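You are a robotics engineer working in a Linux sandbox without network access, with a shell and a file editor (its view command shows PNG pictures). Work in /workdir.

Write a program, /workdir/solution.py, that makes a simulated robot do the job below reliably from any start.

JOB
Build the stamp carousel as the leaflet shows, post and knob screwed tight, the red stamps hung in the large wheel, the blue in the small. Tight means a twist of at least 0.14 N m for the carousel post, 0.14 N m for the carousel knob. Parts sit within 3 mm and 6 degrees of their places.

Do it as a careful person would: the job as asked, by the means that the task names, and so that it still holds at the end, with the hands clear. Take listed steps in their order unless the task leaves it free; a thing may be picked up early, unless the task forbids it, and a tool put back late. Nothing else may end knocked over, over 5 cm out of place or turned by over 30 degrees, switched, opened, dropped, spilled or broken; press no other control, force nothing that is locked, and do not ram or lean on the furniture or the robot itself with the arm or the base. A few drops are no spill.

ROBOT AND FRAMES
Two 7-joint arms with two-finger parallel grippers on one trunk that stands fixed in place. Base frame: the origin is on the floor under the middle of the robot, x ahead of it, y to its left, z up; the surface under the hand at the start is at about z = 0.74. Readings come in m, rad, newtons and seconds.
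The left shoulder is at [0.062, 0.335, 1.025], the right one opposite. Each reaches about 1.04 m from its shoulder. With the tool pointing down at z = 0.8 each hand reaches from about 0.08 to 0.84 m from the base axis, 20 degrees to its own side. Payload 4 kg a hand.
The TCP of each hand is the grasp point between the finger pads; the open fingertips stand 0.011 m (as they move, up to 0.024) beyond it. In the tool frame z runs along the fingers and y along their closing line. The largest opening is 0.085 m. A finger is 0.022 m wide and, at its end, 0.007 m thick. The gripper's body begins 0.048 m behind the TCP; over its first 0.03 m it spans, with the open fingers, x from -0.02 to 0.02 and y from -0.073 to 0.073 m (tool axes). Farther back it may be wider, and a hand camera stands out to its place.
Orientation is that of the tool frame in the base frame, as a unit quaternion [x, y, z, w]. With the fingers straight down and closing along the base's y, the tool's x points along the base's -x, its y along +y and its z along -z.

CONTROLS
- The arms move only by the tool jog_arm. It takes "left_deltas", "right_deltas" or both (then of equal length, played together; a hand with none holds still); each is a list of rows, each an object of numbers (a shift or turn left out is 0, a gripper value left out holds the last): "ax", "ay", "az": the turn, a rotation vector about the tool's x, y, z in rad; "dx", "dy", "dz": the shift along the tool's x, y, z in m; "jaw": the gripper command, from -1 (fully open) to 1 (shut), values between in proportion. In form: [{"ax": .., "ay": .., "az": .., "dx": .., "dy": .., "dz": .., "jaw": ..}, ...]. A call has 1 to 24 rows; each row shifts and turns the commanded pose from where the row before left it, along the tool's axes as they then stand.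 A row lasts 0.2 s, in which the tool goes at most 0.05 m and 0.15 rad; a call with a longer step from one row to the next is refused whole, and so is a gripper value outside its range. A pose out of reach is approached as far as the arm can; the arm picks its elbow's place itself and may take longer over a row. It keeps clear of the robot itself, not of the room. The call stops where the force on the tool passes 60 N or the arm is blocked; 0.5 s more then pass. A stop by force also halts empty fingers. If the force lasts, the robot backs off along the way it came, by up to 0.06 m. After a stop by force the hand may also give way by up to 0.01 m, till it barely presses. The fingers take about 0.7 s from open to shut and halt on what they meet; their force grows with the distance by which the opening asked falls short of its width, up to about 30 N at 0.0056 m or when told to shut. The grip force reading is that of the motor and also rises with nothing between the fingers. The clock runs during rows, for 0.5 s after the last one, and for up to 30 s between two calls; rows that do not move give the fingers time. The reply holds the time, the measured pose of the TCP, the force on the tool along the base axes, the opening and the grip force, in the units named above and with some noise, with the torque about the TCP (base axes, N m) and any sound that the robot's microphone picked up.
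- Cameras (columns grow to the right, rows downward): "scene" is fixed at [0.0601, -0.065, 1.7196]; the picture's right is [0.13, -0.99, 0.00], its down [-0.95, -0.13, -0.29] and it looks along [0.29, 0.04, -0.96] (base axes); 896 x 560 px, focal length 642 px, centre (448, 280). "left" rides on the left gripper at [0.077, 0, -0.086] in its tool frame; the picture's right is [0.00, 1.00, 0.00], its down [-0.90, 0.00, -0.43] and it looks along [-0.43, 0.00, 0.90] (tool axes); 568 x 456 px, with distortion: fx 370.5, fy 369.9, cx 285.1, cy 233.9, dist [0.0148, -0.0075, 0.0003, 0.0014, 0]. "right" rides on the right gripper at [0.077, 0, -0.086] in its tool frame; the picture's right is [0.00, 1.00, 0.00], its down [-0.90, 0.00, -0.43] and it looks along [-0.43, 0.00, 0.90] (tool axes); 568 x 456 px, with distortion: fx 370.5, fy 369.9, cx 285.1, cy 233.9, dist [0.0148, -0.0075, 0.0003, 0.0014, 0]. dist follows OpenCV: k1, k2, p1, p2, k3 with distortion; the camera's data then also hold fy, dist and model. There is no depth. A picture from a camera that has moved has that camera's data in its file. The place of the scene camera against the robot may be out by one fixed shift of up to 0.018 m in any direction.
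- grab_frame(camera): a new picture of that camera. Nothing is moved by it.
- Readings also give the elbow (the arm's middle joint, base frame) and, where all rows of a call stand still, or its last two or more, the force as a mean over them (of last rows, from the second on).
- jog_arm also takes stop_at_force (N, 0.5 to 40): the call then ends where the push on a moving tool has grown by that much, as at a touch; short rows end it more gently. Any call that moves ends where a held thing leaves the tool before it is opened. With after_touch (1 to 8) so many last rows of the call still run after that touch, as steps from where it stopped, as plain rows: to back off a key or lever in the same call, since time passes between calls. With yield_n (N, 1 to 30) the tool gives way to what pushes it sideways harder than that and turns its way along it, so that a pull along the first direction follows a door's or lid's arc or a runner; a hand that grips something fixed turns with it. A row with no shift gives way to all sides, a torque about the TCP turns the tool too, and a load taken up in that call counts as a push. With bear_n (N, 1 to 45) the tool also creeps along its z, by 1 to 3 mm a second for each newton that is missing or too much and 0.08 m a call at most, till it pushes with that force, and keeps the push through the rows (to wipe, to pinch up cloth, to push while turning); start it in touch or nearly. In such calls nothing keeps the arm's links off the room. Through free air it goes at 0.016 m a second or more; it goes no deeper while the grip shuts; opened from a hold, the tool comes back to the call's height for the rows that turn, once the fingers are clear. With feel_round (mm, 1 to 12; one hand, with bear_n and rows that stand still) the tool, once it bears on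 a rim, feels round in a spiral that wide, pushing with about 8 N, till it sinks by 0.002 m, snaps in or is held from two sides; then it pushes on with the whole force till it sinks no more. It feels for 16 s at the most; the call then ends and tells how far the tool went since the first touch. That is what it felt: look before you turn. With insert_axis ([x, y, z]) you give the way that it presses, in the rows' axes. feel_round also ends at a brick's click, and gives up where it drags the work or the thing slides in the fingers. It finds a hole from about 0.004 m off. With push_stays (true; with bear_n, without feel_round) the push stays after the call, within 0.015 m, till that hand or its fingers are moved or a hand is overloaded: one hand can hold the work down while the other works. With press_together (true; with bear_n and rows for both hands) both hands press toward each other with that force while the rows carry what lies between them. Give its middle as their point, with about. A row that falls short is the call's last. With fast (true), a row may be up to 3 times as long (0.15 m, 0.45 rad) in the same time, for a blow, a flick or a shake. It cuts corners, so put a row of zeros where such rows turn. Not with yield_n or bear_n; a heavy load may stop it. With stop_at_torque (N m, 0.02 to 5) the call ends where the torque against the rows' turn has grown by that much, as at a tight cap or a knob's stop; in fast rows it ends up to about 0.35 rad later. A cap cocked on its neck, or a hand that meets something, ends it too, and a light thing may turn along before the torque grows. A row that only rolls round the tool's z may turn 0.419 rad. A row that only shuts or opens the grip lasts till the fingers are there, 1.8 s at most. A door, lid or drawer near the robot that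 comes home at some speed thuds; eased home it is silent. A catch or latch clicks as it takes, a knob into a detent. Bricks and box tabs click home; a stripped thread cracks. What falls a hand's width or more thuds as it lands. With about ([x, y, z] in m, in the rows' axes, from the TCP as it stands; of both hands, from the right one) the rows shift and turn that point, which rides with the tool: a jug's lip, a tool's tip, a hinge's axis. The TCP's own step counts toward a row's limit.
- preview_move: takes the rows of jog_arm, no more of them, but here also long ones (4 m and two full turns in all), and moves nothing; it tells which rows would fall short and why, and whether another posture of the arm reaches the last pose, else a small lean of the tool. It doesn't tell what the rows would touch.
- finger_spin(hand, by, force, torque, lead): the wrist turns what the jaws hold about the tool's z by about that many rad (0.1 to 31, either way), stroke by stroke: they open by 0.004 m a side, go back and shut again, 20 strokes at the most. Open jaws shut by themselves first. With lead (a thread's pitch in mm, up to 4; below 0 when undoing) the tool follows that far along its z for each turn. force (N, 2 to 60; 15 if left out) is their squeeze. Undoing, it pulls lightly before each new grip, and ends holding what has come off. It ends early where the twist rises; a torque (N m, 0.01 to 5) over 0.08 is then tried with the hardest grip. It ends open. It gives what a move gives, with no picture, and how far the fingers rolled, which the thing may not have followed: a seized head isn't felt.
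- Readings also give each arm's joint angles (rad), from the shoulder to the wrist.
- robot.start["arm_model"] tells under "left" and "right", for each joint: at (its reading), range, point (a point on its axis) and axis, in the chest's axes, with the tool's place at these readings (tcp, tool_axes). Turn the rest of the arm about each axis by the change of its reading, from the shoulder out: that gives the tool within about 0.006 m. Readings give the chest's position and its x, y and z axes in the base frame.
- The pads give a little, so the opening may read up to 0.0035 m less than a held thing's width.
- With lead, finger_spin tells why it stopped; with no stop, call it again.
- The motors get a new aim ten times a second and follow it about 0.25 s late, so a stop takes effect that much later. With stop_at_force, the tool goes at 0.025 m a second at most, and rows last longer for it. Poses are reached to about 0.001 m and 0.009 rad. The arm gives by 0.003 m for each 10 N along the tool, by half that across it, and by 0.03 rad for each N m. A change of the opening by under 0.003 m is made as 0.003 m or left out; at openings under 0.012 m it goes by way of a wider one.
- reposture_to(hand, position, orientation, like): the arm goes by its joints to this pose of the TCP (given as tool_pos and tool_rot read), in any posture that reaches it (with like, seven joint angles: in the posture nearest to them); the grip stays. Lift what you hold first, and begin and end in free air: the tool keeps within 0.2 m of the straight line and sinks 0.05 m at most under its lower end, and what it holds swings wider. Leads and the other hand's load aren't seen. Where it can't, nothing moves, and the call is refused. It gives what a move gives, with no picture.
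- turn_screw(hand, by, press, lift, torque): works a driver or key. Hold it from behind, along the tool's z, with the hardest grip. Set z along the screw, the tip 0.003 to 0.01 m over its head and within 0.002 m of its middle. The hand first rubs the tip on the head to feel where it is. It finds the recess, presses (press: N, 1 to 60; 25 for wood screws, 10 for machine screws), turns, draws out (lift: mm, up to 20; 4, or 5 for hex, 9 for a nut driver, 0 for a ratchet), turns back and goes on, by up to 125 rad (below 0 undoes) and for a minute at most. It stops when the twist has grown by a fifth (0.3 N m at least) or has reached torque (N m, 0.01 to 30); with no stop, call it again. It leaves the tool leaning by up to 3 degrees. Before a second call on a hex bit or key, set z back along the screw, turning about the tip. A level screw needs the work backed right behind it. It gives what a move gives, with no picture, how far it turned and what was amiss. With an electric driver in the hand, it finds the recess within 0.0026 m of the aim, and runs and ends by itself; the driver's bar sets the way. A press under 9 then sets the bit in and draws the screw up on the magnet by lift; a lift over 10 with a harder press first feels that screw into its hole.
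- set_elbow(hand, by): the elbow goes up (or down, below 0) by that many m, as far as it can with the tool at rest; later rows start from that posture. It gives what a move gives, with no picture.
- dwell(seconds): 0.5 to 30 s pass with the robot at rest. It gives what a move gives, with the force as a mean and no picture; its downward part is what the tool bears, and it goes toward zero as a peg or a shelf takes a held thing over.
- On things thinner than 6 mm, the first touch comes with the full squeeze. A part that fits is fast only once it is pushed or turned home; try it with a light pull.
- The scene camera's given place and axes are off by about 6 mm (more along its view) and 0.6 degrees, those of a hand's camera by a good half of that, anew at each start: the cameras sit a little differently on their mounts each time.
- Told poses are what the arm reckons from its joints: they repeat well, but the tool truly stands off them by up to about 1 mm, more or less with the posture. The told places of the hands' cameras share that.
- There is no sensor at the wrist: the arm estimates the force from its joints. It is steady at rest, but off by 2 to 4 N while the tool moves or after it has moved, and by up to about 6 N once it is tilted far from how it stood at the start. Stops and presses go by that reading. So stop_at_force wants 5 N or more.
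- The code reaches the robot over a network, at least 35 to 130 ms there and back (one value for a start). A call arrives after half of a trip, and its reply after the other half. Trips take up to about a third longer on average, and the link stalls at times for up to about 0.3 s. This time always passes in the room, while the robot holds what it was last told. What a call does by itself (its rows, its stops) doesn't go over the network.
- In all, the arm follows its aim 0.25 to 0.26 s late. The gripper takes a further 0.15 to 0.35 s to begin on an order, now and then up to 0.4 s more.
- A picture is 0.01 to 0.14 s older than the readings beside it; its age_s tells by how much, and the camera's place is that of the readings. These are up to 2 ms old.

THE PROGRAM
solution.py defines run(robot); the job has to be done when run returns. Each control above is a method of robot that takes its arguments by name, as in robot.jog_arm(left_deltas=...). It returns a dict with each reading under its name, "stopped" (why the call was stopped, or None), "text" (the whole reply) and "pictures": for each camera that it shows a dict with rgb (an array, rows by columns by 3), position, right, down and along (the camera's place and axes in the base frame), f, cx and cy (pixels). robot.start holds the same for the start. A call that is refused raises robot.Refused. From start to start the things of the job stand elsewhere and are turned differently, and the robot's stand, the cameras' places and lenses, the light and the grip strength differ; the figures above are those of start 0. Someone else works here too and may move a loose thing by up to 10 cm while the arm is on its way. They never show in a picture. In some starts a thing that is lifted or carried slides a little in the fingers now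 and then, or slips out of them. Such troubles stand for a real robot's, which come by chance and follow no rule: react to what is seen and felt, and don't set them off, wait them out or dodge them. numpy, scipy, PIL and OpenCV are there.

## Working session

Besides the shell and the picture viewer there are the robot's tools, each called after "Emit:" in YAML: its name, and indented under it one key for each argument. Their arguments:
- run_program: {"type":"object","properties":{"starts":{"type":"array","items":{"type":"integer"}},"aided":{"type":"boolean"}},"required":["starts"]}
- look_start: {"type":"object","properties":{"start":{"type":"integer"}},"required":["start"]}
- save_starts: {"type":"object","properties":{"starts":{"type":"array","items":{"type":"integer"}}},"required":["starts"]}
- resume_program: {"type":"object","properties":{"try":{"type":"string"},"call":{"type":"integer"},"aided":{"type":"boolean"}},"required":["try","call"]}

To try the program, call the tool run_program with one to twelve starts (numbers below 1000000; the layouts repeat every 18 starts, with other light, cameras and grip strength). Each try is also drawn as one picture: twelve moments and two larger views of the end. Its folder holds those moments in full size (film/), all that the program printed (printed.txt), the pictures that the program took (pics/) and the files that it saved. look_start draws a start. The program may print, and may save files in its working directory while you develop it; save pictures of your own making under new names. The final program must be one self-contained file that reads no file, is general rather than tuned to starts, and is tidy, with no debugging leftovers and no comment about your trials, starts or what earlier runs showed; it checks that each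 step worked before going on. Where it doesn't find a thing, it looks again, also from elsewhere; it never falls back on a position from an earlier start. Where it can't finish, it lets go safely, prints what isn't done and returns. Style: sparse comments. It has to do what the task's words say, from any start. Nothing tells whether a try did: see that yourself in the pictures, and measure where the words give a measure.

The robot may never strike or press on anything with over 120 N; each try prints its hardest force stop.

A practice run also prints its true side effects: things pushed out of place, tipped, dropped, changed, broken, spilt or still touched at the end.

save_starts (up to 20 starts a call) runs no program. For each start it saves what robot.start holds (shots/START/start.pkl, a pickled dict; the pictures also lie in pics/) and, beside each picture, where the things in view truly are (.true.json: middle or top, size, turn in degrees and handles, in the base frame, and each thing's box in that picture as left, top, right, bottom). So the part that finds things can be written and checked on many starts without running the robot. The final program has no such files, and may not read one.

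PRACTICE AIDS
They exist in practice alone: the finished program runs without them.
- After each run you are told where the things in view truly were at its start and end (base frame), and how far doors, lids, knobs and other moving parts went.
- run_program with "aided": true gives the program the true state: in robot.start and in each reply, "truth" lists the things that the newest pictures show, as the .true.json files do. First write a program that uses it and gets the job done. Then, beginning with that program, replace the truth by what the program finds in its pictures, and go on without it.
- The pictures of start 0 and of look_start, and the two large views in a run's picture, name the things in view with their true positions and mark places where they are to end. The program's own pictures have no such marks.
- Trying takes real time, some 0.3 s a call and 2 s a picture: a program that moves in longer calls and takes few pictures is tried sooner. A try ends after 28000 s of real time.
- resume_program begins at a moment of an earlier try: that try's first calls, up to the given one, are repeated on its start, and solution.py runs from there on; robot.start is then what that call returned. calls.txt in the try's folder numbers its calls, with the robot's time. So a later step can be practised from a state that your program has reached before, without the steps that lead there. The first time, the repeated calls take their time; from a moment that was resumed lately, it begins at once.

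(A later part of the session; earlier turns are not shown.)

Emit:
run_program:
  starts: [330,331,332,333,334,335,336,337,338,339,340,341]

```text
start 330: the program ran to its end; ended at 1037 s after 456 calls; force stops 0; side effects: none; picture: runs/040_start330/film.png
truly, at the start (base frame, m): brass washer middle [0.488, -0.035, 0.759], turned -90.0 degrees; large wheel middle [0.542, 0.27, 0.76], turned -92.0 degrees; red knob stamp middle [0.315, 0.438, 0.771], turned -26.0 degrees; red knob stamp middle [0.344, 0.251, 0.78], turned -150.0 degrees; red knob stamp middle [0.558, 0.138, 0.78], turned -170.0 degrees; red knob stamp middle [0.503, 0.451, 0.771], turned 155.0 degrees; red knob stamp middle [0.398, 0.315, 0.78], turned -90.0 degrees; red knob stamp middle [0.41, 0.016, 0.78], turned -134.0 degrees; brass washer middle [0.428, -0.035, 0.759], turned -90.0 degrees; small wheel middle [0.533, -0.125, 0.76], turned -90.0 degrees; blue knob stamp middle [0.32, 0.151, 0.78], turned 32.0 degrees; blue knob stamp middle [0.381, -0.161, 0.78], turned 3.0 degrees; blue knob stamp middle [0.446, -0.127, 0.78], turned 117.0 degrees; blue knob stamp middle [0.338, -0.102, 0.78], turned -136.0 degrees; carousel post middle [0.563, -0.03, 0.806], turned 90.0 degrees; carousel knob middle [0.288, 0.095, 0.756], turned -46.0 degrees
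truly, at the end (base frame, m): large wheel middle [0.473, 0.111, 0.845], turned -90.0 degrees; red knob stamp middle [0.472, 0.17, 0.826], turned -26.0 degrees; red knob stamp middle [0.474, 0.05, 0.826], turned -59.0 degrees; red knob stamp middle [0.422, 0.08, 0.826], turned -96.0 degrees; red knob stamp middle [0.421, 0.14, 0.826], turned 157.0 degrees; red knob stamp middle [0.524, 0.081, 0.826], turned -164.0 degrees; small wheel middle [0.473, 0.111, 0.948], turned -90.0 degrees; blue knob stamp middle [0.473, 0.148, 0.929], turned 16.0 degrees; blue knob stamp middle [0.473, 0.074, 0.929], turned 16.0 degrees; blue knob stamp middle [0.511, 0.11, 0.929], turned 113.0 degrees; blue knob stamp middle [0.435, 0.111, 0.929], turned -47.0 degrees; carousel post middle [0.472, 0.111, 0.914], turned 75.0 degrees; carousel knob middle [0.472, 0.111, 0.977], turned -41.0 degrees; folded yellow t-shirt middle [0.463, -0.335, 0.771], turned -89.0 degrees; folded yellow t-shirt middle [0.473, -0.331, 0.75], turned -91.0 degrees
The carousel is built.

start 331: the program ran to its end; ended at 1050 s after 464 calls; force stops 0; side effects: none; picture: runs/040_start331/film.png
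truly, at the start (base frame, m): brass washer middle [0.488, -0.035, 0.759], turned -90.0 degrees; large wheel middle [0.521, 0.32, 0.76], turned -90.0 degrees; red knob stamp middle [0.405, 0.352, 0.78], turned -116.0 degrees; red knob stamp middle [0.377, 0.265, 0.78], turned -17.0 degrees; red knob stamp middle [0.505, 0.027, 0.78], turned -90.0 degrees; red knob stamp middle [0.341, 0.443, 0.771], turned -134.0 degrees; red knob stamp middle [0.35, 0.133, 0.78], turned 12.0 degrees; red knob stamp middle [0.316, 0.223, 0.78], turned 160.0 degrees; brass washer middle [0.428, -0.035, 0.759], turned -90.0 degrees; small wheel middle [0.533, -0.125, 0.76], turned -90.0 degrees; blue knob stamp middle [0.368, 0.053, 0.78], turned 135.0 degrees; blue knob stamp middle [0.312, 0.055, 0.78], turned 93.0 degrees; blue knob stamp middle [0.335, -0.04, 0.78], turned 128.0 degrees; blue knob stamp middle [0.403, -0.155, 0.78], turned -90.0 degrees; carousel post middle [0.563, -0.03, 0.806], turned 90.0 degrees; carousel knob middle [0.305, -0.177, 0.765], turned -12.0 degrees
truly, at the end (base frame, m): large wheel middle [0.473, 0.11, 0.845], turned -90.0 degrees; red knob stamp middle [0.422, 0.14, 0.826], turned -57.0 degrees; red knob stamp middle [0.525, 0.139, 0.826], turned -46.0 degrees; red knob stamp middle [0.422, 0.08, 0.826], turned -46.0 degrees; red knob stamp middle [0.474, 0.17, 0.826], turned -120.0 degrees; red knob stamp middle [0.526, 0.08, 0.826], turned -1.0 degrees; red knob stamp middle [0.473, 0.05, 0.826], turned -107.0 degrees; small wheel middle [0.473, 0.11, 0.948], turned -90.0 degrees; blue knob stamp middle [0.473, 0.147, 0.929], turned 130.0 degrees; blue knob stamp middle [0.435, 0.11, 0.929], turned -176.0 degrees; blue knob stamp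 middle [0.472, 0.073, 0.929], turned -144.0 degrees; blue knob stamp middle [0.51, 0.111, 0.929], turned -96.0 degrees; carousel post middle [0.473, 0.11, 0.914], turned 166.0 degrees; carousel knob middle [0.473, 0.11, 0.977], turned 66.0 degrees; folded yellow t-shirt middle [0.463, -0.335, 0.771], turned -89.0 degrees; folded yellow t-shirt middle [0.473, -0.331, 0.75], turned -91.0 degrees
Trouble: things have moved.
The carousel is built.

start 332: the program ran to its end; ended at 946 s after 426 calls; force stops 0; side effects: none; picture: runs/040_start332/film.png
truly, at the start (base frame, m): brass washer middle [0.488, -0.235, 0.759], turned -90.0 degrees; large wheel middle [0.521, 0.12, 0.76], turned -90.0 degrees; red knob stamp middle [0.368, 0.245, 0.771], turned 20.0 degrees; red knob stamp middle [0.385, 0.097, 0.78], turned 110.0 degrees; red knob stamp middle [0.324, -0.124, 0.78], turned -129.0 degrees; red knob stamp middle [0.418, 0.189, 0.78], turned 8.0 degrees; red knob stamp middle [0.349, -0.009, 0.78], turned 4.0 degrees; red knob stamp middle [0.598, -0.006, 0.78], turned -176.0 degrees; brass washer middle [0.428, -0.235, 0.759], turned -90.0 degrees; small wheel middle [0.538, -0.346, 0.76], turned -89.0 degrees; blue knob stamp middle [0.317, -0.2, 0.78], turned 39.0 degrees; blue knob stamp middle [0.427, -0.371, 0.78], turned -123.0 degrees; blue knob stamp middle [0.499, -0.182, 0.78], turned 149.0 degrees; blue knob stamp middle [0.351, -0.31, 0.78], turned 15.0 degrees; carousel post middle [0.563, -0.23, 0.806], turned 90.0 degrees; carousel knob middle [0.552, -0.001, 0.765], turned 173.0 degrees
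truly, at the end (base frame, m): large wheel middle [0.473, -0.091, 0.845], turned -90.0 degrees; red knob stamp middle [0.474, -0.032, 0.826], turned 51.0 degrees; red knob stamp middle [0.524, -0.061, 0.826], turned 49.0 degrees; red knob stamp middle [0.472, -0.151, 0.826], turned -112.0 degrees; red knob stamp middle [0.422, -0.06, 0.826], turned 66.0 degrees; red knob stamp middle [0.422, -0.121, 0.826], turned 3.0 degrees; red knob stamp middle [0.525, -0.121, 0.826], turned -57.0 degrees; small wheel middle [0.473, -0.09, 0.948], turned -89.0 degrees; blue knob stamp middle [0.51, -0.089, 0.929], turned -76.0 degrees; blue knob stamp middle [0.474, -0.129, 0.929], turned -124.0 degrees; blue knob stamp middle [0.472, -0.053, 0.929], turned 89.0 degrees; blue knob stamp middle [0.436, -0.09, 0.929], turned 4.0 degrees; carousel post middle [0.473, -0.091, 0.914], turned 92.0 degrees; carousel knob middle [0.473, -0.091, 0.977], turned -169.0 degrees; folded yellow t-shirt middle [0.463, -0.535, 0.771], turned -89.0 degrees; folded yellow t-shirt middle [0.473, -0.531, 0.75], turned -91.0 degrees
The carousel is built.

start 333: the program ran to its end; ended at 1108 s after 515 calls; force stops 0; side effects: none; picture: runs/040_start333/film.png
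truly, at the start (base frame, m): brass washer middle [0.488, -0.135, 0.759], turned -90.0 degrees; large wheel middle [0.521, 0.22, 0.76], turned -90.0 degrees; red knob stamp middle [0.404, 0.366, 0.752], turned -158.0 degrees; red knob stamp middle [0.338, 0.215, 0.78], turned -90.0 degrees; red knob stamp middle [0.578, 0.107, 0.78], turned 145.0 degrees; red knob stamp middle [0.315, 0.351, 0.771], turned 153.0 degrees; red knob stamp middle [0.313, 0.074, 0.78], turned 151.0 degrees; red knob stamp middle [0.642, -0.026, 0.766], turned 21.0 degrees; brass washer middle [0.428, -0.135, 0.759], turned -90.0 degrees; small wheel middle [0.544, -0.215, 0.76], turned 178.0 degrees; blue knob stamp middle [0.442, -0.176, 0.78], turned -171.0 degrees; blue knob stamp middle [0.46, -0.089, 0.78], turned 112.0 degrees; blue knob stamp middle [0.351, -0.032, 0.78], turned -79.0 degrees; blue knob stamp middle [0.311, -0.073, 0.78], turned 93.0 degrees; carousel post middle [0.563, -0.13, 0.806], turned 90.0 degrees; carousel knob middle [0.355, 0.127, 0.765], turned 122.0 degrees
truly, at the end (base frame, m): large wheel middle [0.473, 0.01, 0.845], turned -90.0 degrees; red knob stamp middle [0.422, 0.04, 0.826], turned 114.0 degrees; red knob stamp middle [0.422, -0.019, 0.826], turned -31.0 degrees; red knob stamp middle [0.525, 0.039, 0.826], turned 86.0 degrees; red knob stamp middle [0.473, 0.069, 0.826], turned 168.0 degrees; red knob stamp middle [0.524, -0.021, 0.826], turned -150.0 degrees; red knob stamp middle [0.473, -0.049, 0.826], turned 114.0 degrees; small wheel middle [0.473, 0.01, 0.948], turned -179.0 degrees; blue knob stamp middle [0.474, -0.027, 0.929], turned -171.0 degrees; blue knob stamp middle [0.436, 0.01, 0.929], turned 115.0 degrees; blue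 knob stamp middle [0.474, 0.048, 0.929], turned -51.0 degrees; blue knob stamp middle [0.511, 0.011, 0.929], turned 5.0 degrees; carousel post middle [0.473, 0.01, 0.914], turned 86.0 degrees; carousel knob middle [0.473, 0.01, 0.977], turned 176.0 degrees; folded yellow t-shirt middle [0.463, -0.435, 0.771], turned -89.0 degrees; folded yellow t-shirt middle [0.473, -0.43, 0.75], turned -91.0 degrees
The carousel is built.

start 334: the program ran to its end; ended at 1012 s after 472 calls; force stops 0; side effects: none; picture: runs/040_start334/film.png
truly, at the start (base frame, m): brass washer middle [0.488, -0.085, 0.759], turned -90.0 degrees; large wheel middle [0.521, 0.27, 0.76], turned -90.0 degrees; red knob stamp middle [0.438, 0.39, 0.771], turned 106.0 degrees; red knob stamp middle [0.395, 0.183, 0.78], turned 145.0 degrees; red knob stamp middle [0.432, -0.035, 0.78], turned -158.0 degrees; red knob stamp middle [0.297, 0.375, 0.771], turned 23.0 degrees; red knob stamp middle [0.319, 0.15, 0.78], turned -23.0 degrees; red knob stamp middle [0.321, 0.062, 0.78], turned 106.0 degrees; brass washer middle [0.428, -0.085, 0.759], turned -90.0 degrees; small wheel middle [0.503, -0.177, 0.76], turned -179.0 degrees; blue knob stamp middle [0.358, -0.215, 0.78], turned 167.0 degrees; blue knob stamp middle [0.384, -0.017, 0.78], turned -70.0 degrees; blue knob stamp middle [0.338, -0.004, 0.78], turned 158.0 degrees; blue knob stamp middle [0.34, -0.09, 0.78], turned -14.0 degrees; carousel post middle [0.563, -0.08, 0.806], turned 90.0 degrees; carousel knob middle [0.56, 0.09, 0.765], turned -102.0 degrees
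truly, at the end (base frame, m): large wheel middle [0.473, 0.06, 0.845], turned -91.0 degrees; red knob stamp middle [0.423, 0.091, 0.826], turned 135.0 degrees; red knob stamp middle [0.526, 0.09, 0.826], turned 99.0 degrees; red knob stamp middle [0.471, 0.001, 0.826], turned -146.0 degrees; red knob stamp middle [0.475, 0.121, 0.826], turned 39.0 degrees; red knob stamp middle [0.421, 0.032, 0.826], turned 36.0 degrees; red knob stamp middle [0.524, 0.031, 0.826], turned 161.0 degrees; small wheel middle [0.473, 0.06, 0.948], turned -179.0 degrees; blue knob stamp middle [0.474, 0.023, 0.929], turned 151.0 degrees; blue knob stamp middle [0.436, 0.058, 0.929], turned -79.0 degrees; blue knob stamp middle [0.471, 0.098, 0.929], turned 146.0 degrees; blue knob stamp middle [0.509, 0.061, 0.929], turned -76.0 degrees; carousel post middle [0.473, 0.06, 0.914], turned 86.0 degrees; carousel knob middle [0.473, 0.06, 0.977], turned -150.0 degrees; folded yellow t-shirt middle [0.463, -0.385, 0.771], turned -89.0 degrees; folded yellow t-shirt middle [0.473, -0.381, 0.75], turned -91.0 degrees
The carousel is built.

start 335: the program ran to its end; ended at 953 s after 442 calls; force stops 0; side effects: none; picture: runs/040_start335/film.png
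truly, at the start (base frame, m): brass washer middle [0.488, -0.135, 0.759], turned -90.0 degrees; large wheel middle [0.521, 0.22, 0.76], turned -90.0 degrees; red knob stamp middle [0.349, 0.307, 0.78], turned -61.0 degrees; red knob stamp middle [0.316, 0.202, 0.78], turned 138.0 degrees; red knob stamp middle [0.356, 0.043, 0.78], turned 99.0 degrees; red knob stamp middle [0.415, 0.274, 0.78], turned -90.0 degrees; red knob stamp middle [0.593, 0.088, 0.78], turned -113.0 degrees; red knob stamp middle [0.376, -0.1, 0.78], turned 0.0 degrees; brass washer middle [0.428, -0.135, 0.759], turned -90.0 degrees; small wheel middle [0.533, -0.225, 0.76], turned -90.0 degrees; blue knob stamp middle [0.381, -0.22, 0.78], turned -161.0 degrees; blue knob stamp middle [0.4, -0.274, 0.78], turned -52.0 degrees; blue knob stamp middle [0.37, -0.145, 0.78], turned -3.0 degrees; blue knob stamp middle [0.447, -0.179, 0.78], turned 47.0 degrees; carousel post middle [0.563, -0.13, 0.806], turned 90.0 degrees; carousel knob middle [0.305, -0.048, 0.765], turned 29.0 degrees
truly, at the end (base frame, m): large wheel middle [0.473, 0.009, 0.845], turned -91.0 degrees; red knob stamp middle [0.474, 0.068, 0.826], turned -33.0 degrees; red knob stamp middle [0.422, 0.039, 0.826], turned -31.0 degrees; red knob stamp middle [0.525, 0.037, 0.826], turned -156.0 degrees; carousel post middle [0.473, 0.009, 0.914], turned 85.0 degrees; folded yellow t-shirt middle [0.463, -0.435, 0.771], turned -89.0 degrees
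Trouble: the knob slid in the fingers.
The carousel is built.

start 336: the program ran to its end; ended at 1031 s after 485 calls; force stops 0; side effects: none; picture: runs/040_start336/film.png
truly, at the start (base frame, m): brass washer middle [0.488, -0.185, 0.759], turned -90.0 degrees; large wheel middle [0.494, 0.154, 0.76], turned 170.0 degrees; red knob stamp middle [0.331, 0.307, 0.752], turned 176.0 degrees; red knob stamp middle [0.328, 0.179, 0.78], turned -6.0 degrees; red knob stamp middle [0.308, -0.034, 0.78], turned 106.0 degrees; red knob stamp middle [0.421, 0.295, 0.771], turned -30.0 degrees; red knob stamp middle [0.311, 0.085, 0.78], turned 63.0 degrees; red knob stamp middle [0.572, -0.024, 0.78], turned -127.0 degrees; brass washer middle [0.428, -0.185, 0.759], turned -90.0 degrees; small wheel middle [0.533, -0.275, 0.76], turned -90.0 degrees; blue knob stamp middle [0.58, -0.088, 0.78], turned 171.0 degrees; blue knob stamp middle [0.29, -0.253, 0.771], turned -129.0 degrees; blue knob stamp middle [0.317, 0.019, 0.78], turned 165.0 degrees; blue knob stamp middle [0.363, -0.204, 0.78], turned -54.0 degrees; carousel post middle [0.563, -0.18, 0.806], turned 90.0 degrees; carousel knob middle [0.311, -0.129, 0.765], turned 123.0 degrees
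truly, at the end (base frame, m): large wheel middle [0.473, -0.04, 0.845], turned 150.0 degrees; red knob stamp middle [0.474, 0.019, 0.826], turned -88.0 degrees; red knob stamp middle [0.422, -0.07, 0.826], turned 52.0 degrees; red knob stamp middle [0.474, -0.1, 0.826], turned 120.0 degrees; red knob stamp middle [0.423, -0.01, 0.826], turned 12.0 degrees; red knob stamp middle [0.527, -0.01, 0.826], turned -54.0 degrees; red knob stamp middle [0.526, -0.07, 0.826], turned 38.0 degrees; small wheel middle [0.473, -0.04, 0.948], turned -89.0 degrees; blue knob stamp middle [0.435, -0.041, 0.929], turned 169.0 degrees; blue knob stamp middle [0.473, -0.078, 0.929], turned -144.0 degrees; blue knob stamp middle [0.473, -0.003, 0.929], turned 152.0 degrees; blue knob stamp middle [0.51, -0.039, 0.929], turned 99.0 degrees; carousel post middle [0.473, -0.04, 0.914], turned 81.0 degrees; carousel knob middle [0.473, -0.04, 0.977], turned 126.0 degrees; folded yellow t-shirt middle [0.463, -0.485, 0.771], turned -89.0 degrees; folded yellow t-shirt middle [0.473, -0.48, 0.75], turned -91.0 degrees
Trouble: the red stamp slipped out of the fingers.
The carousel is built.

start 337: the program ran to its end; ended at 990 s after 461 calls; force stops 0; side effects: none; picture: runs/040_start337/film.png
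truly, at the start (base frame, m): brass washer middle [0.538, -0.085, 0.759], turned -90.0 degrees; large wheel middle [0.571, 0.27, 0.76], turned -90.0 degrees; red knob stamp middle [0.463, 0.475, 0.771], turned 74.0 degrees; red knob stamp middle [0.375, 0.142, 0.78], turned -20.0 degrees; red knob stamp middle [0.404, 0.264, 0.78], turned -49.0 degrees; red knob stamp middle [0.415, 0.375, 0.771], turned -26.0 degrees; red knob stamp middle [0.41, -0.061, 0.78], turned 69.0 degrees; red knob stamp middle [0.423, -0.108, 0.78], turned 166.0 degrees; brass washer middle [0.478, -0.085, 0.759], turned -90.0 degrees; small wheel middle [0.583, -0.175, 0.76], turned -90.0 degrees; blue knob stamp middle [0.371, -0.224, 0.78], turned -27.0 degrees; blue knob stamp middle [0.362, -0.069, 0.78], turned 67.0 degrees; blue knob stamp middle [0.629, -0.024, 0.78], turned 99.0 degrees; blue knob stamp middle [0.501, -0.232, 0.78], turned -99.0 degrees; carousel post middle [0.613, -0.08, 0.806], turned 90.0 degrees; carousel knob middle [0.723, 0.021, 0.758], turned 84.0 degrees
truly, at the end (base frame, m): large wheel middle [0.522, 0.06, 0.845], turned -90.0 degrees; red knob stamp middle [0.522, 0.119, 0.826], turned 75.0 degrees; red knob stamp middle [0.574, 0.089, 0.826], turned -137.0 degrees; red knob stamp middle [0.471, 0.031, 0.826], turned 10.0 degrees; red knob stamp middle [0.472, 0.09, 0.826], turned 17.0 degrees; red knob stamp middle [0.574, 0.03, 0.826], turned 84.0 degrees; red knob stamp middle [0.522, 0.001, 0.826], turned 179.0 degrees; small wheel middle [0.523, 0.06, 0.948], turned -89.0 degrees; blue knob stamp middle [0.523, 0.023, 0.929], turned -40.0 degrees; blue knob stamp middle [0.561, 0.062, 0.929], turned -24.0 degrees; blue knob stamp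 middle [0.523, 0.098, 0.929], turned 84.0 degrees; blue knob stamp middle [0.486, 0.059, 0.929], turned -114.0 degrees; carousel knob middle [0.523, 0.06, 0.977], turned -134.0 degrees; folded yellow t-shirt middle [0.513, -0.385, 0.771], turned -89.0 degrees; folded yellow t-shirt middle [0.523, -0.381, 0.75], turned -91.0 degrees
The carousel is built.

start 338: the program ran to its end; ended at 1042 s after 494 calls; force stops 0; side effects: none; picture: runs/040_start338/film.png
truly, at the start (base frame, m): brass washer middle [0.538, -0.085, 0.759], turned -90.0 degrees; large wheel middle [0.571, 0.27, 0.76], turned -90.0 degrees; red knob stamp middle [0.367, 0.324, 0.78], turned 147.0 degrees; red knob stamp middle [0.45, 0.264, 0.78], turned 78.0 degrees; red knob stamp middle [0.356, 0.034, 0.78], turned 35.0 degrees; red knob stamp middle [0.454, 0.359, 0.78], turned -62.0 degrees; red knob stamp middle [0.386, 0.15, 0.78], turned -162.0 degrees; red knob stamp middle [0.623, 0.114, 0.78], turned -71.0 degrees; brass washer middle [0.478, -0.085, 0.759], turned -90.0 degrees; small wheel middle [0.583, -0.175, 0.76], turned -90.0 degrees; blue knob stamp middle [0.368, -0.121, 0.78], turned -104.0 degrees; blue knob stamp middle [0.41, 0.056, 0.78], turned -174.0 degrees; blue knob stamp middle [0.438, -0.057, 0.78], turned 86.0 degrees; blue knob stamp middle [0.392, -0.015, 0.78], turned -104.0 degrees; carousel post middle [0.613, -0.08, 0.806], turned 90.0 degrees; carousel knob middle [0.461, -0.221, 0.765], turned -89.0 degrees
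truly, at the end (base frame, m): large wheel middle [0.523, 0.06, 0.845], turned -91.0 degrees; red knob stamp middle [0.576, 0.088, 0.826], turned -160.0 degrees; small wheel middle [0.523, 0.06, 0.948], turned -91.0 degrees; blue knob stamp middle [0.56, 0.059, 0.929], turned 9.0 degrees; carousel knob middle [0.523, 0.06, 0.977], turned 5.0 degrees; folded yellow t-shirt middle [0.513, -0.384, 0.771], turned -89.0 degrees; folded yellow t-shirt middle [0.523, -0.38, 0.75], turned -91.0 degrees
Trouble: the knob is not where it was.
The carousel is built.

start 339: the program ran to its end; ended at 949 s after 442 calls; force stops 0; side effects: none; picture: runs/040_start339/film.png
truly, at the start (base frame, m): brass washer middle [0.438, -0.185, 0.759], turned -90.0 degrees; large wheel middle [0.471, 0.17, 0.76], turned -90.0 degrees; red knob stamp middle [0.324, 0.208, 0.78], turned 141.0 degrees; red knob stamp middle [0.297, -0.077, 0.78], turned 140.0 degrees; red knob stamp middle [0.351, 0.153, 0.78], turned 157.0 degrees; red knob stamp middle [0.547, 0.285, 0.771], turned 132.0 degrees; red knob stamp middle [0.294, 0.15, 0.78], turned -13.0 degrees; red knob stamp middle [0.295, -0.005, 0.78], turned 42.0 degrees; brass washer middle [0.378, -0.185, 0.759], turned -90.0 degrees; small wheel middle [0.524, -0.289, 0.76], turned 89.0 degrees; blue knob stamp middle [0.453, -0.143, 0.78], turned 162.0 degrees; blue knob stamp middle [0.404, -0.234, 0.78], turned -116.0 degrees; blue knob stamp middle [0.311, -0.155, 0.78], turned -105.0 degrees; blue knob stamp middle [0.35, -0.33, 0.78], turned -134.0 degrees; carousel post middle [0.513, -0.18, 0.806], turned 90.0 degrees; carousel knob middle [0.426, -0.325, 0.765], turned 78.0 degrees
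truly, at the end (base frame, m): large wheel middle [0.423, -0.04, 0.845], turned -90.0 degrees; red knob stamp middle [0.372, -0.01, 0.826], turned 139.0 degrees; red knob stamp middle [0.422, -0.099, 0.826], turned 169.0 degrees; red knob stamp middle [0.372, -0.07, 0.826], turned -54.0 degrees; red knob stamp middle [0.423, 0.019, 0.826], turned 131.0 degrees; red knob stamp middle [0.475, -0.011, 0.826], turned -26.0 degrees; red knob stamp middle [0.474, -0.07, 0.826], turned 71.0 degrees; small wheel middle [0.423, -0.04, 0.948], turned 90.0 degrees; blue knob stamp middle [0.424, -0.002, 0.929], turned -168.0 degrees; blue knob stamp middle [0.386, -0.041, 0.929], turned -145.0 degrees; blue knob stamp middle [0.461, -0.041, 0.929], turned 34.0 degrees; blue knob stamp middle [0.424, -0.078, 0.929], turned -135.0 degrees; carousel post middle [0.423, -0.04, 0.914], turned 85.0 degrees; carousel knob middle [0.423, -0.04, 0.977], turned 74.0 degrees; folded yellow t-shirt middle [0.413, -0.485, 0.771], turned -89.0 degrees; folded yellow t-shirt middle [0.423, -0.481, 0.75], turned -91.0 degrees
The carousel is built.

start 340: the program ran to its end; ended at 1053 s after 524 calls; force stops 0; side effects: none; picture: runs/040_start340/film.png
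truly, at the start (base frame, m): brass washer middle [0.538, -0.085, 0.759], turned -90.0 degrees; large wheel middle [0.571, 0.27, 0.76], turned -90.0 degrees; red knob stamp middle [0.352, 0.398, 0.771], turned -109.0 degrees; red knob stamp middle [0.421, 0.0, 0.78], turned -63.0 degrees; red knob stamp middle [0.371, -0.006, 0.78], turned -162.0 degrees; red knob stamp middle [0.449, 0.395, 0.771], turned -164.0 degrees; red knob stamp middle [0.397, 0.198, 0.78], turned -91.0 degrees; red knob stamp middle [0.637, 0.067, 0.78], turned 104.0 degrees; brass washer middle [0.478, -0.085, 0.759], turned -90.0 degrees; small wheel middle [0.583, -0.175, 0.76], turned -90.0 degrees; blue knob stamp middle [0.34, -0.151, 0.771], turned -66.0 degrees; blue knob stamp middle [0.387, -0.074, 0.78], turned 66.0 degrees; blue knob stamp middle [0.36, -0.216, 0.78], turned 150.0 degrees; blue knob stamp middle [0.468, -0.197, 0.78], turned 64.0 degrees; carousel post middle [0.613, -0.08, 0.806], turned 90.0 degrees; carousel knob middle [0.355, 0.06, 0.765], turned 87.0 degrees
truly, at the end (base frame, m): large wheel middle [0.524, 0.06, 0.845], turned -90.0 degrees; red knob stamp middle [0.524, 0.119, 0.826], turned -95.0 degrees; red knob stamp middle [0.472, 0.031, 0.826], turned -33.0 degrees; red knob stamp middle [0.575, 0.029, 0.826], turned -87.0 degrees; red knob stamp middle [0.473, 0.09, 0.826], turned -152.0 degrees; red knob stamp middle [0.576, 0.089, 0.826], turned -134.0 degrees; small wheel middle [0.523, 0.06, 0.948], turned -90.0 degrees; blue knob stamp middle [0.486, 0.06, 0.929], turned -98.0 degrees; blue knob stamp middle [0.523, 0.098, 0.929], turned 65.0 degrees; blue knob stamp middle [0.523, 0.022, 0.929], turned 153.0 degrees; blue knob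 stamp middle [0.562, 0.061, 0.929], turned 122.0 degrees; carousel knob middle [0.523, 0.06, 0.977], turned 130.0 degrees; folded yellow t-shirt middle [0.513, -0.384, 0.771], turned -89.0 degrees; folded yellow t-shirt middle [0.523, -0.38, 0.75], turned -91.0 degrees
Trouble: the blue stamp slipped out of the fingers.
Trouble: the blue stamp slipped out of the fingers.
The carousel is built.

start 341: the program ran to its end; ended at 1009 s after 450 calls; force stops 0; side effects: none; picture: runs/040_start341/film.png
truly, at the start (base frame, m): brass washer middle [0.588, -0.135, 0.759], turned -90.0 degrees; large wheel middle [0.621, 0.22, 0.76], turned -90.0 degrees; red knob stamp middle [0.582, 0.351, 0.771], turned 72.0 degrees; red knob stamp middle [0.667, 0.1, 0.78], turned -72.0 degrees; red knob stamp middle [0.426, 0.177, 0.78], turned 139.0 degrees; red knob stamp middle [0.469, 0.345, 0.771], turned -112.0 degrees; red knob stamp middle [0.676, 0.027, 0.78], turned 52.0 degrees; red knob stamp middle [0.427, -0.034, 0.78], turned 36.0 degrees; brass washer middle [0.528, -0.135, 0.759], turned -90.0 degrees; small wheel middle [0.633, -0.225, 0.76], turned -90.0 degrees; blue knob stamp middle [0.524, -0.267, 0.78], turned -33.0 degrees; blue knob stamp middle [0.451, -0.141, 0.78], turned -28.0 degrees; blue knob stamp middle [0.428, -0.094, 0.78], turned 126.0 degrees; blue knob stamp middle [0.482, -0.046, 0.78], turned 176.0 degrees; carousel post middle [0.663, -0.13, 0.806], turned 90.0 degrees; carousel knob middle [0.389, 0.085, 0.756], turned -160.0 degrees
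truly, at the end (base frame, m): large wheel middle [0.573, 0.011, 0.845], turned -90.0 degrees; red knob stamp middle [0.574, 0.07, 0.826], turned 13.0 degrees; red knob stamp middle [0.625, -0.018, 0.826], turned -107.0 degrees; red knob stamp middle [0.522, -0.019, 0.826], turned -162.0 degrees; red knob stamp middle [0.522, 0.04, 0.826], turned -98.0 degrees; red knob stamp middle [0.626, 0.04, 0.826], turned -8.0 degrees; red knob stamp middle [0.573, -0.048, 0.826], turned 50.0 degrees; small wheel middle [0.573, 0.011, 0.948], turned -89.0 degrees; blue knob stamp middle [0.536, 0.01, 0.929], turned -49.0 degrees; blue knob stamp middle [0.573, -0.027, 0.929], turned 48.0 degrees; blue knob stamp middle [0.61, 0.012, 0.929], turned 80.0 degrees; blue knob stamp middle [0.573, 0.048, 0.929], turned 72.0 degrees; carousel knob middle [0.573, 0.011, 0.977], turned -132.0 degrees; folded yellow t-shirt middle [0.563, -0.434, 0.771], turned -89.0 degrees; folded yellow t-shirt middle [0.573, -0.43, 0.75], turned -91.0 degrees
The carousel is built.
```

```bash
cd /workdir && cat dev/ends.py; for k in 1 2 3; do python dev/ends.py 040 $k; done; ls view/ends*; for d in runs/040_*; do echo $d $(cat $d/printed.txt | tr '\n' ' '); done; ls runs/040_start335
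```

```text
import sys,glob,cv2,numpy as np
ds=sorted(glob.glob('runs/%s_*'%sys.argv[1])); k=int(sys.argv[2]) if len(sys.argv)>2 else 1
ims=[]
for d in ds:
    ps=sorted(glob.glob(d+'/pics/*.png'),key=lambda p:int(p.split('/')[-1].split('_')[0]))
    im=cv2.imread(ps[-k]); im=cv2.resize(im,None,fx=.8,fy=.8,interpolation=cv2.INTER_AREA)
    cv2.putText(im,d[-8:],(4,16),0,0.55,(0,255,255),2); ims.append(im)
while len(ims)%4: ims.append(0*ims[0])
cv2.imwrite('view/ends%d.png'%k,np.vstack([np.hstack(ims[i:i+4]) for i in range(0,len(ims),4)]))
view/ends1.png
view/ends2.png
view/ends3.png
runs/040_start330 The carousel is built.
runs/040_start331 Trouble: things have moved. The carousel is built.
runs/040_start332 The carousel is built.
runs/040_start333 The carousel is built.
runs/040_start334 The carousel is built.
runs/040_start335 Trouble: the knob slid in the fingers. The carousel is built.
runs/040_start336 Trouble: the red stamp slipped out of the fingers. The carousel is built.
runs/040_start337 The carousel is built.
runs/040_start338 Trouble: the knob is not where it was. The carousel is built.
runs/040_start339 The carousel is built.
runs/040_start340 Trouble: the blue stamp slipped out of the fingers. Trouble: the blue stamp slipped out of the fingers. The carousel is built.
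runs/040_start341 The carousel is built.
calls.txt
film
film.png
pics
printed.txt
solution.py
```

View /workdir/view/ends1.png

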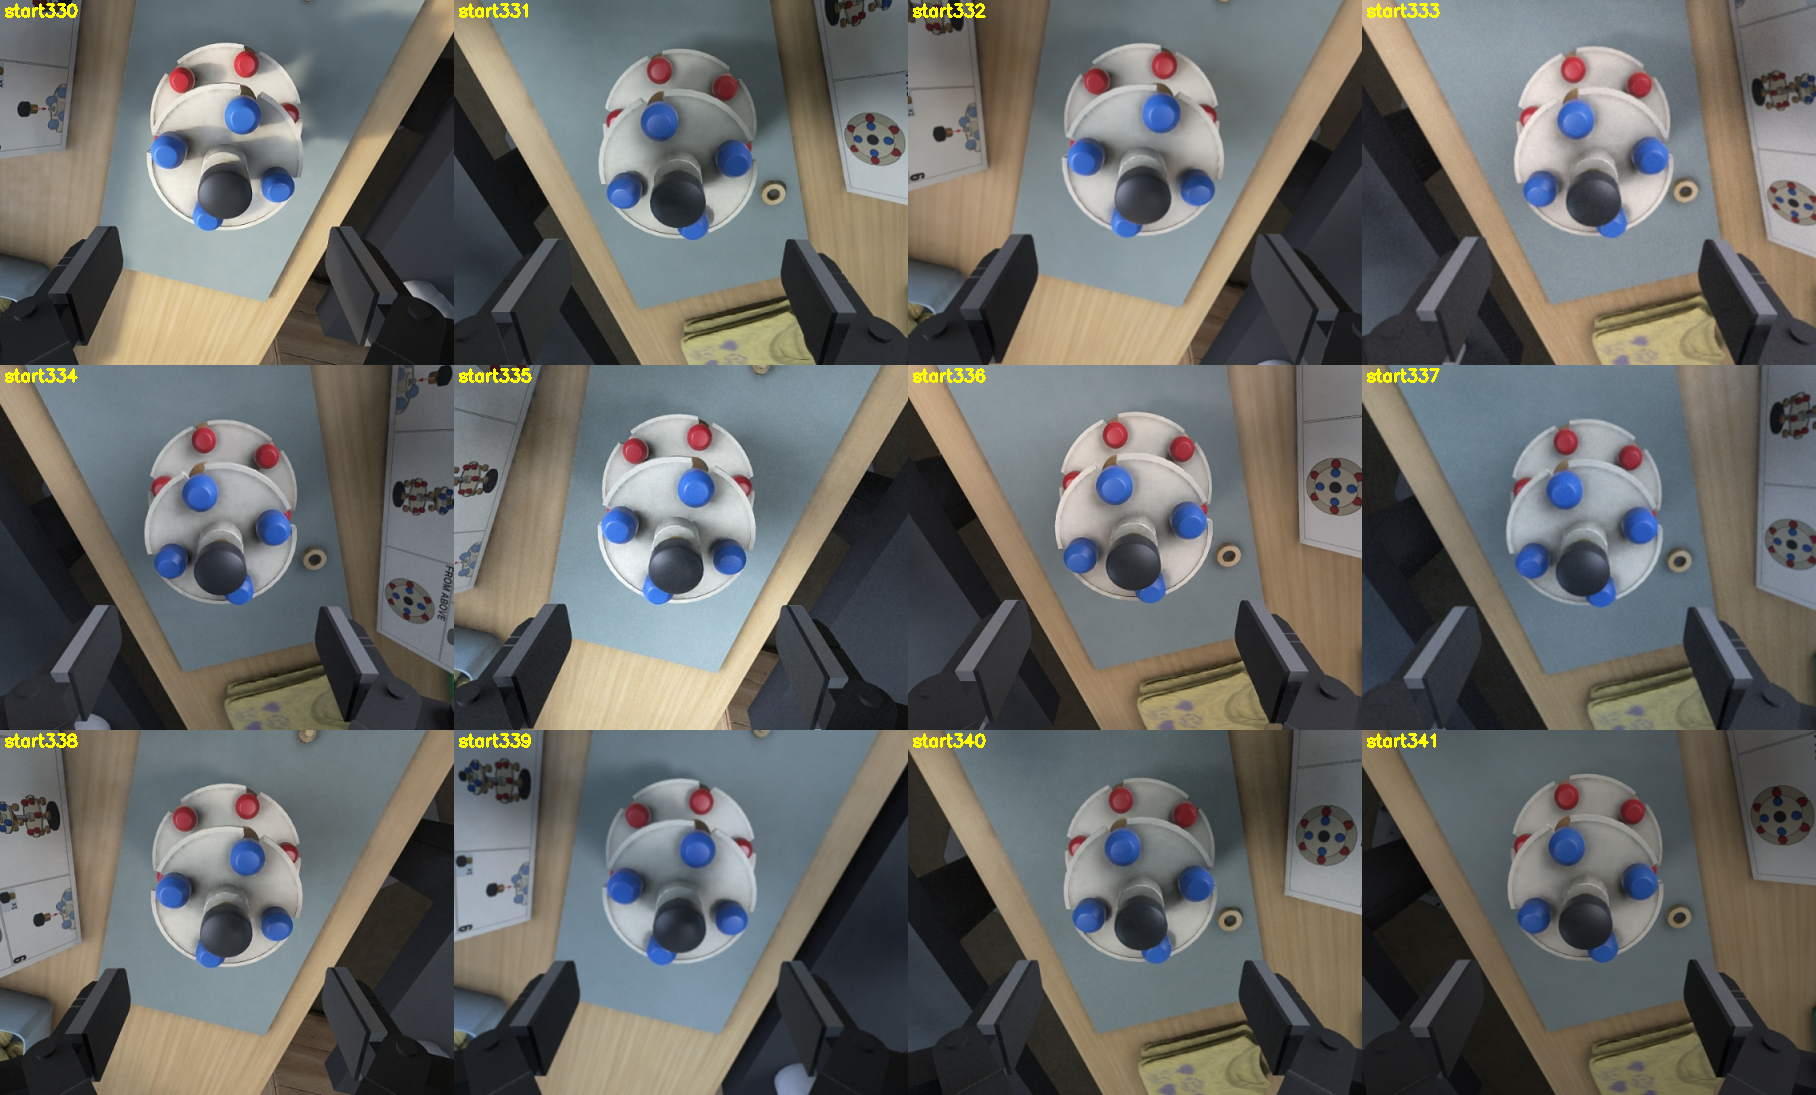

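View /workdir/view/ends2.png

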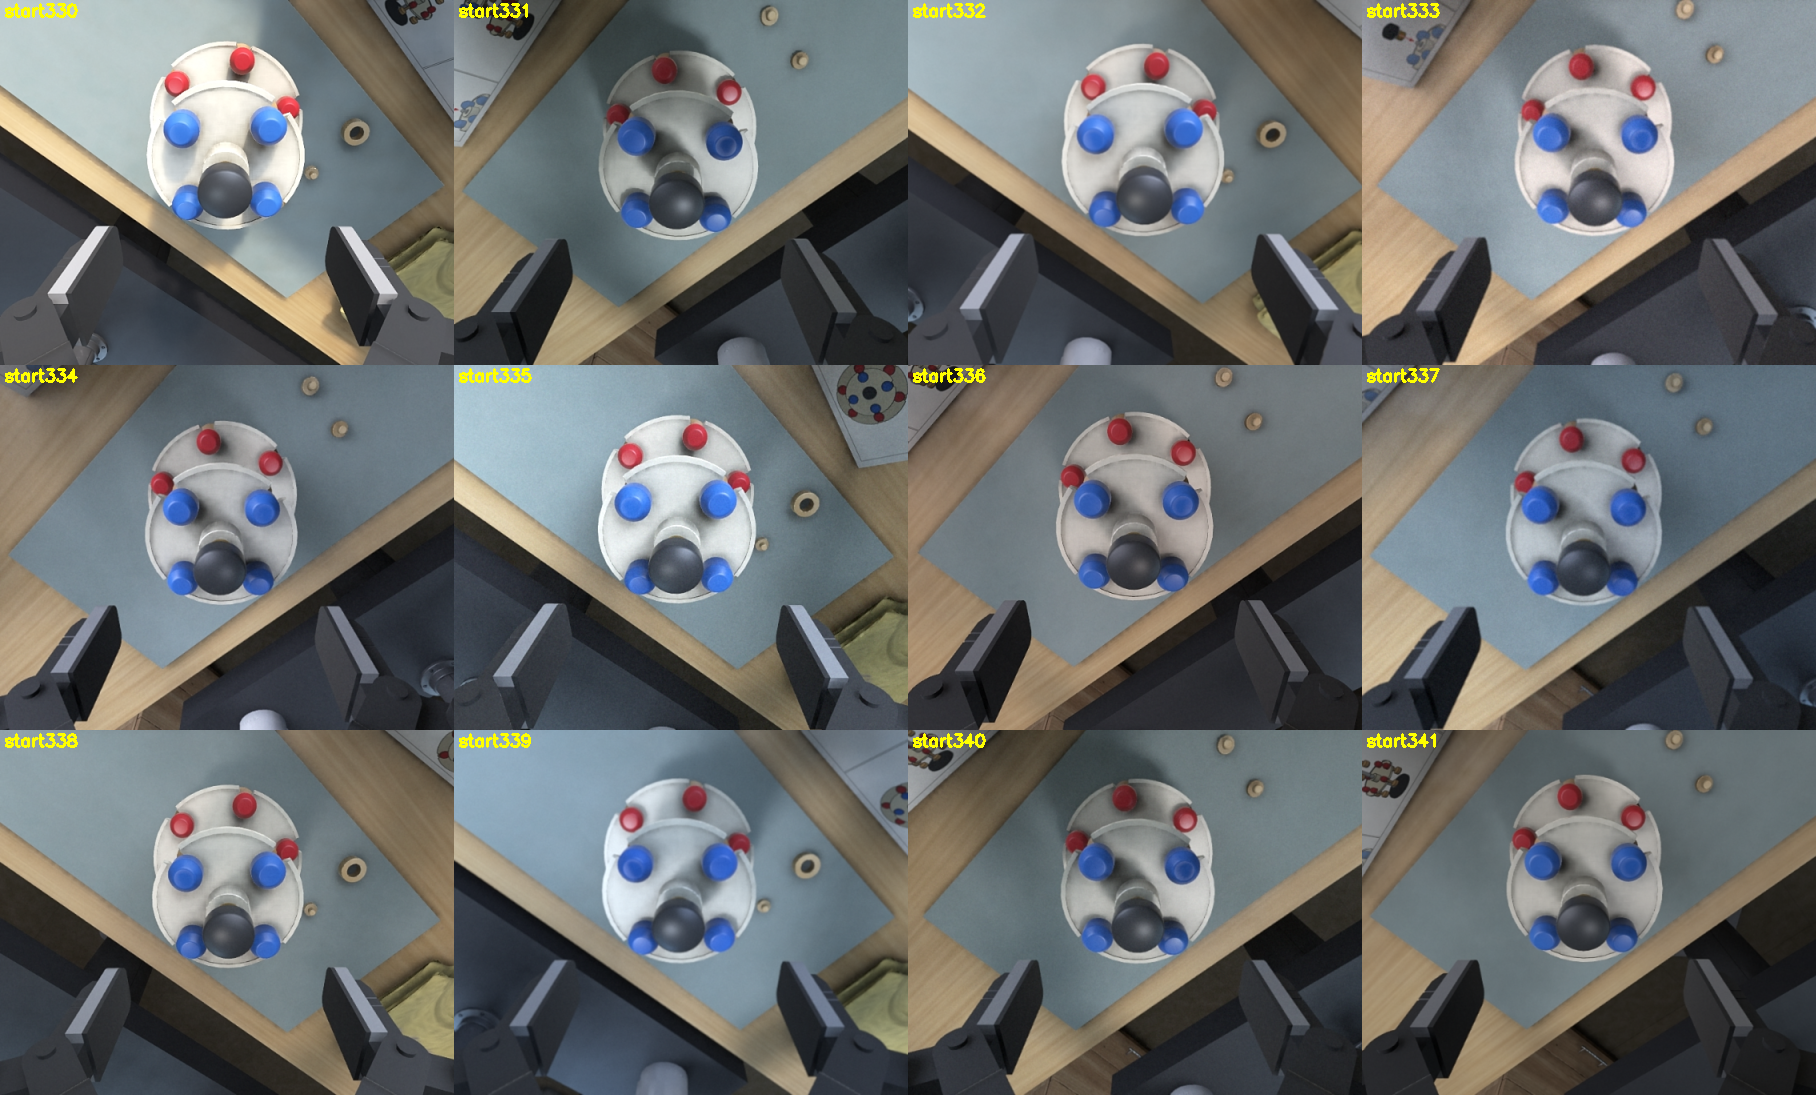

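View /workdir/view/ends3.png

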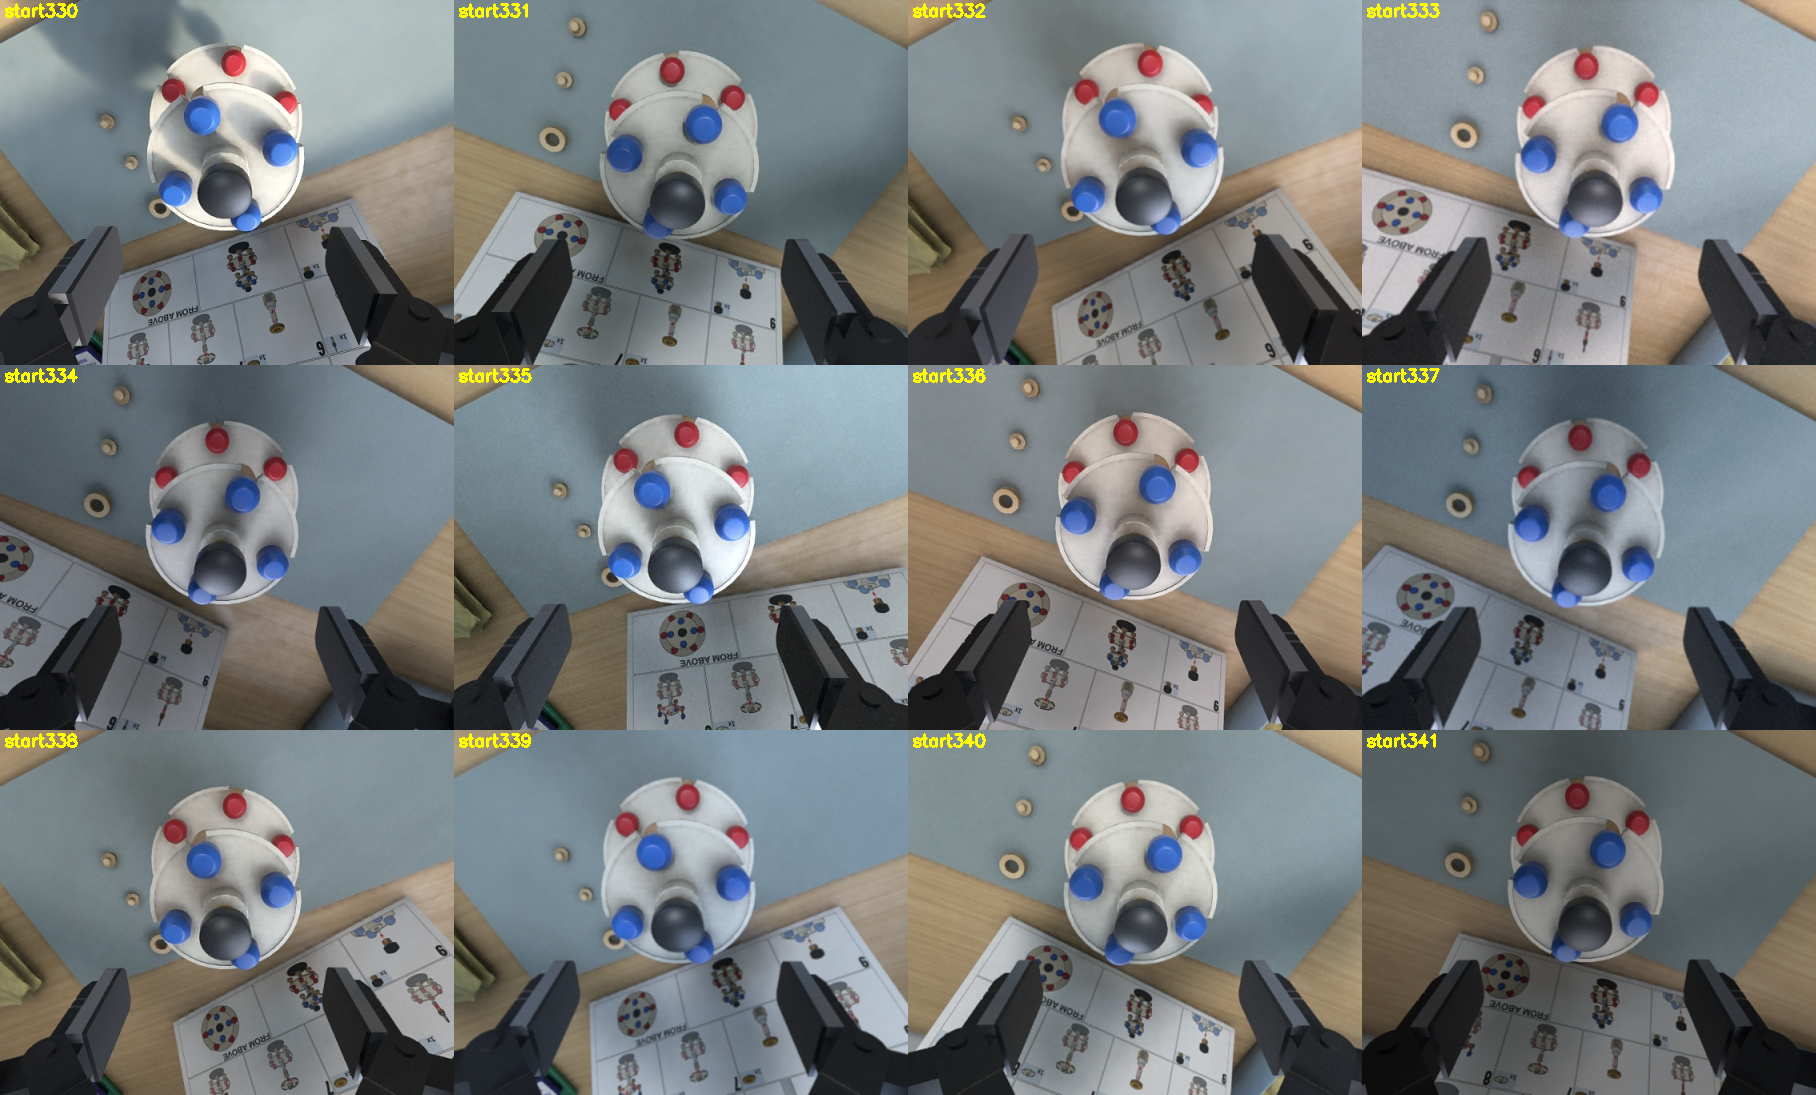

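```bash
cd /workdir && for d in runs/040_*; do echo $d $(grep -c finger_spin $d/calls.txt); done; grep finger_spin runs/040_start335/calls.txt | cut -c1-260; cmp solution.py runs/040_start335/solution.py && echo same
```

```text
runs/040_start330 25
runs/040_start331 27
runs/040_start332 24
runs/040_start333 25
runs/040_start334 26
runs/040_start335 24
runs/040_start336 25
runs/040_start337 25
runs/040_start338 25
runs/040_start339 24
runs/040_start340 25
runs/040_start341 25
210 330.0 s finger_spin
212 344.8 s finger_spin
214 359.6 s finger_spin
216 374.4 s finger_spin
218 389.2 s finger_spin
220 404.3 s finger_spin
222 418.8 s finger_spin
224 433.6 s finger_spin
226 455.4 s finger_spin
228 470.3 s finger_spin
403 732.4 s finger_spin
405 747.2 s finger_spin
407 761.9 s finger_spin
409 776.7 s finger_spin
411 791.2 s finger_spin
413 805.7 s finger_spin
415 820.2 s finger_spin
417 835.1 s finger_spin
419 850.1 s finger_spin
421 864.9 s finger_spin
423 879.8 s finger_spin
425 894.9 s finger_spin
427 916.8 s finger_spin
429 933.1 s finger_spin
same
```

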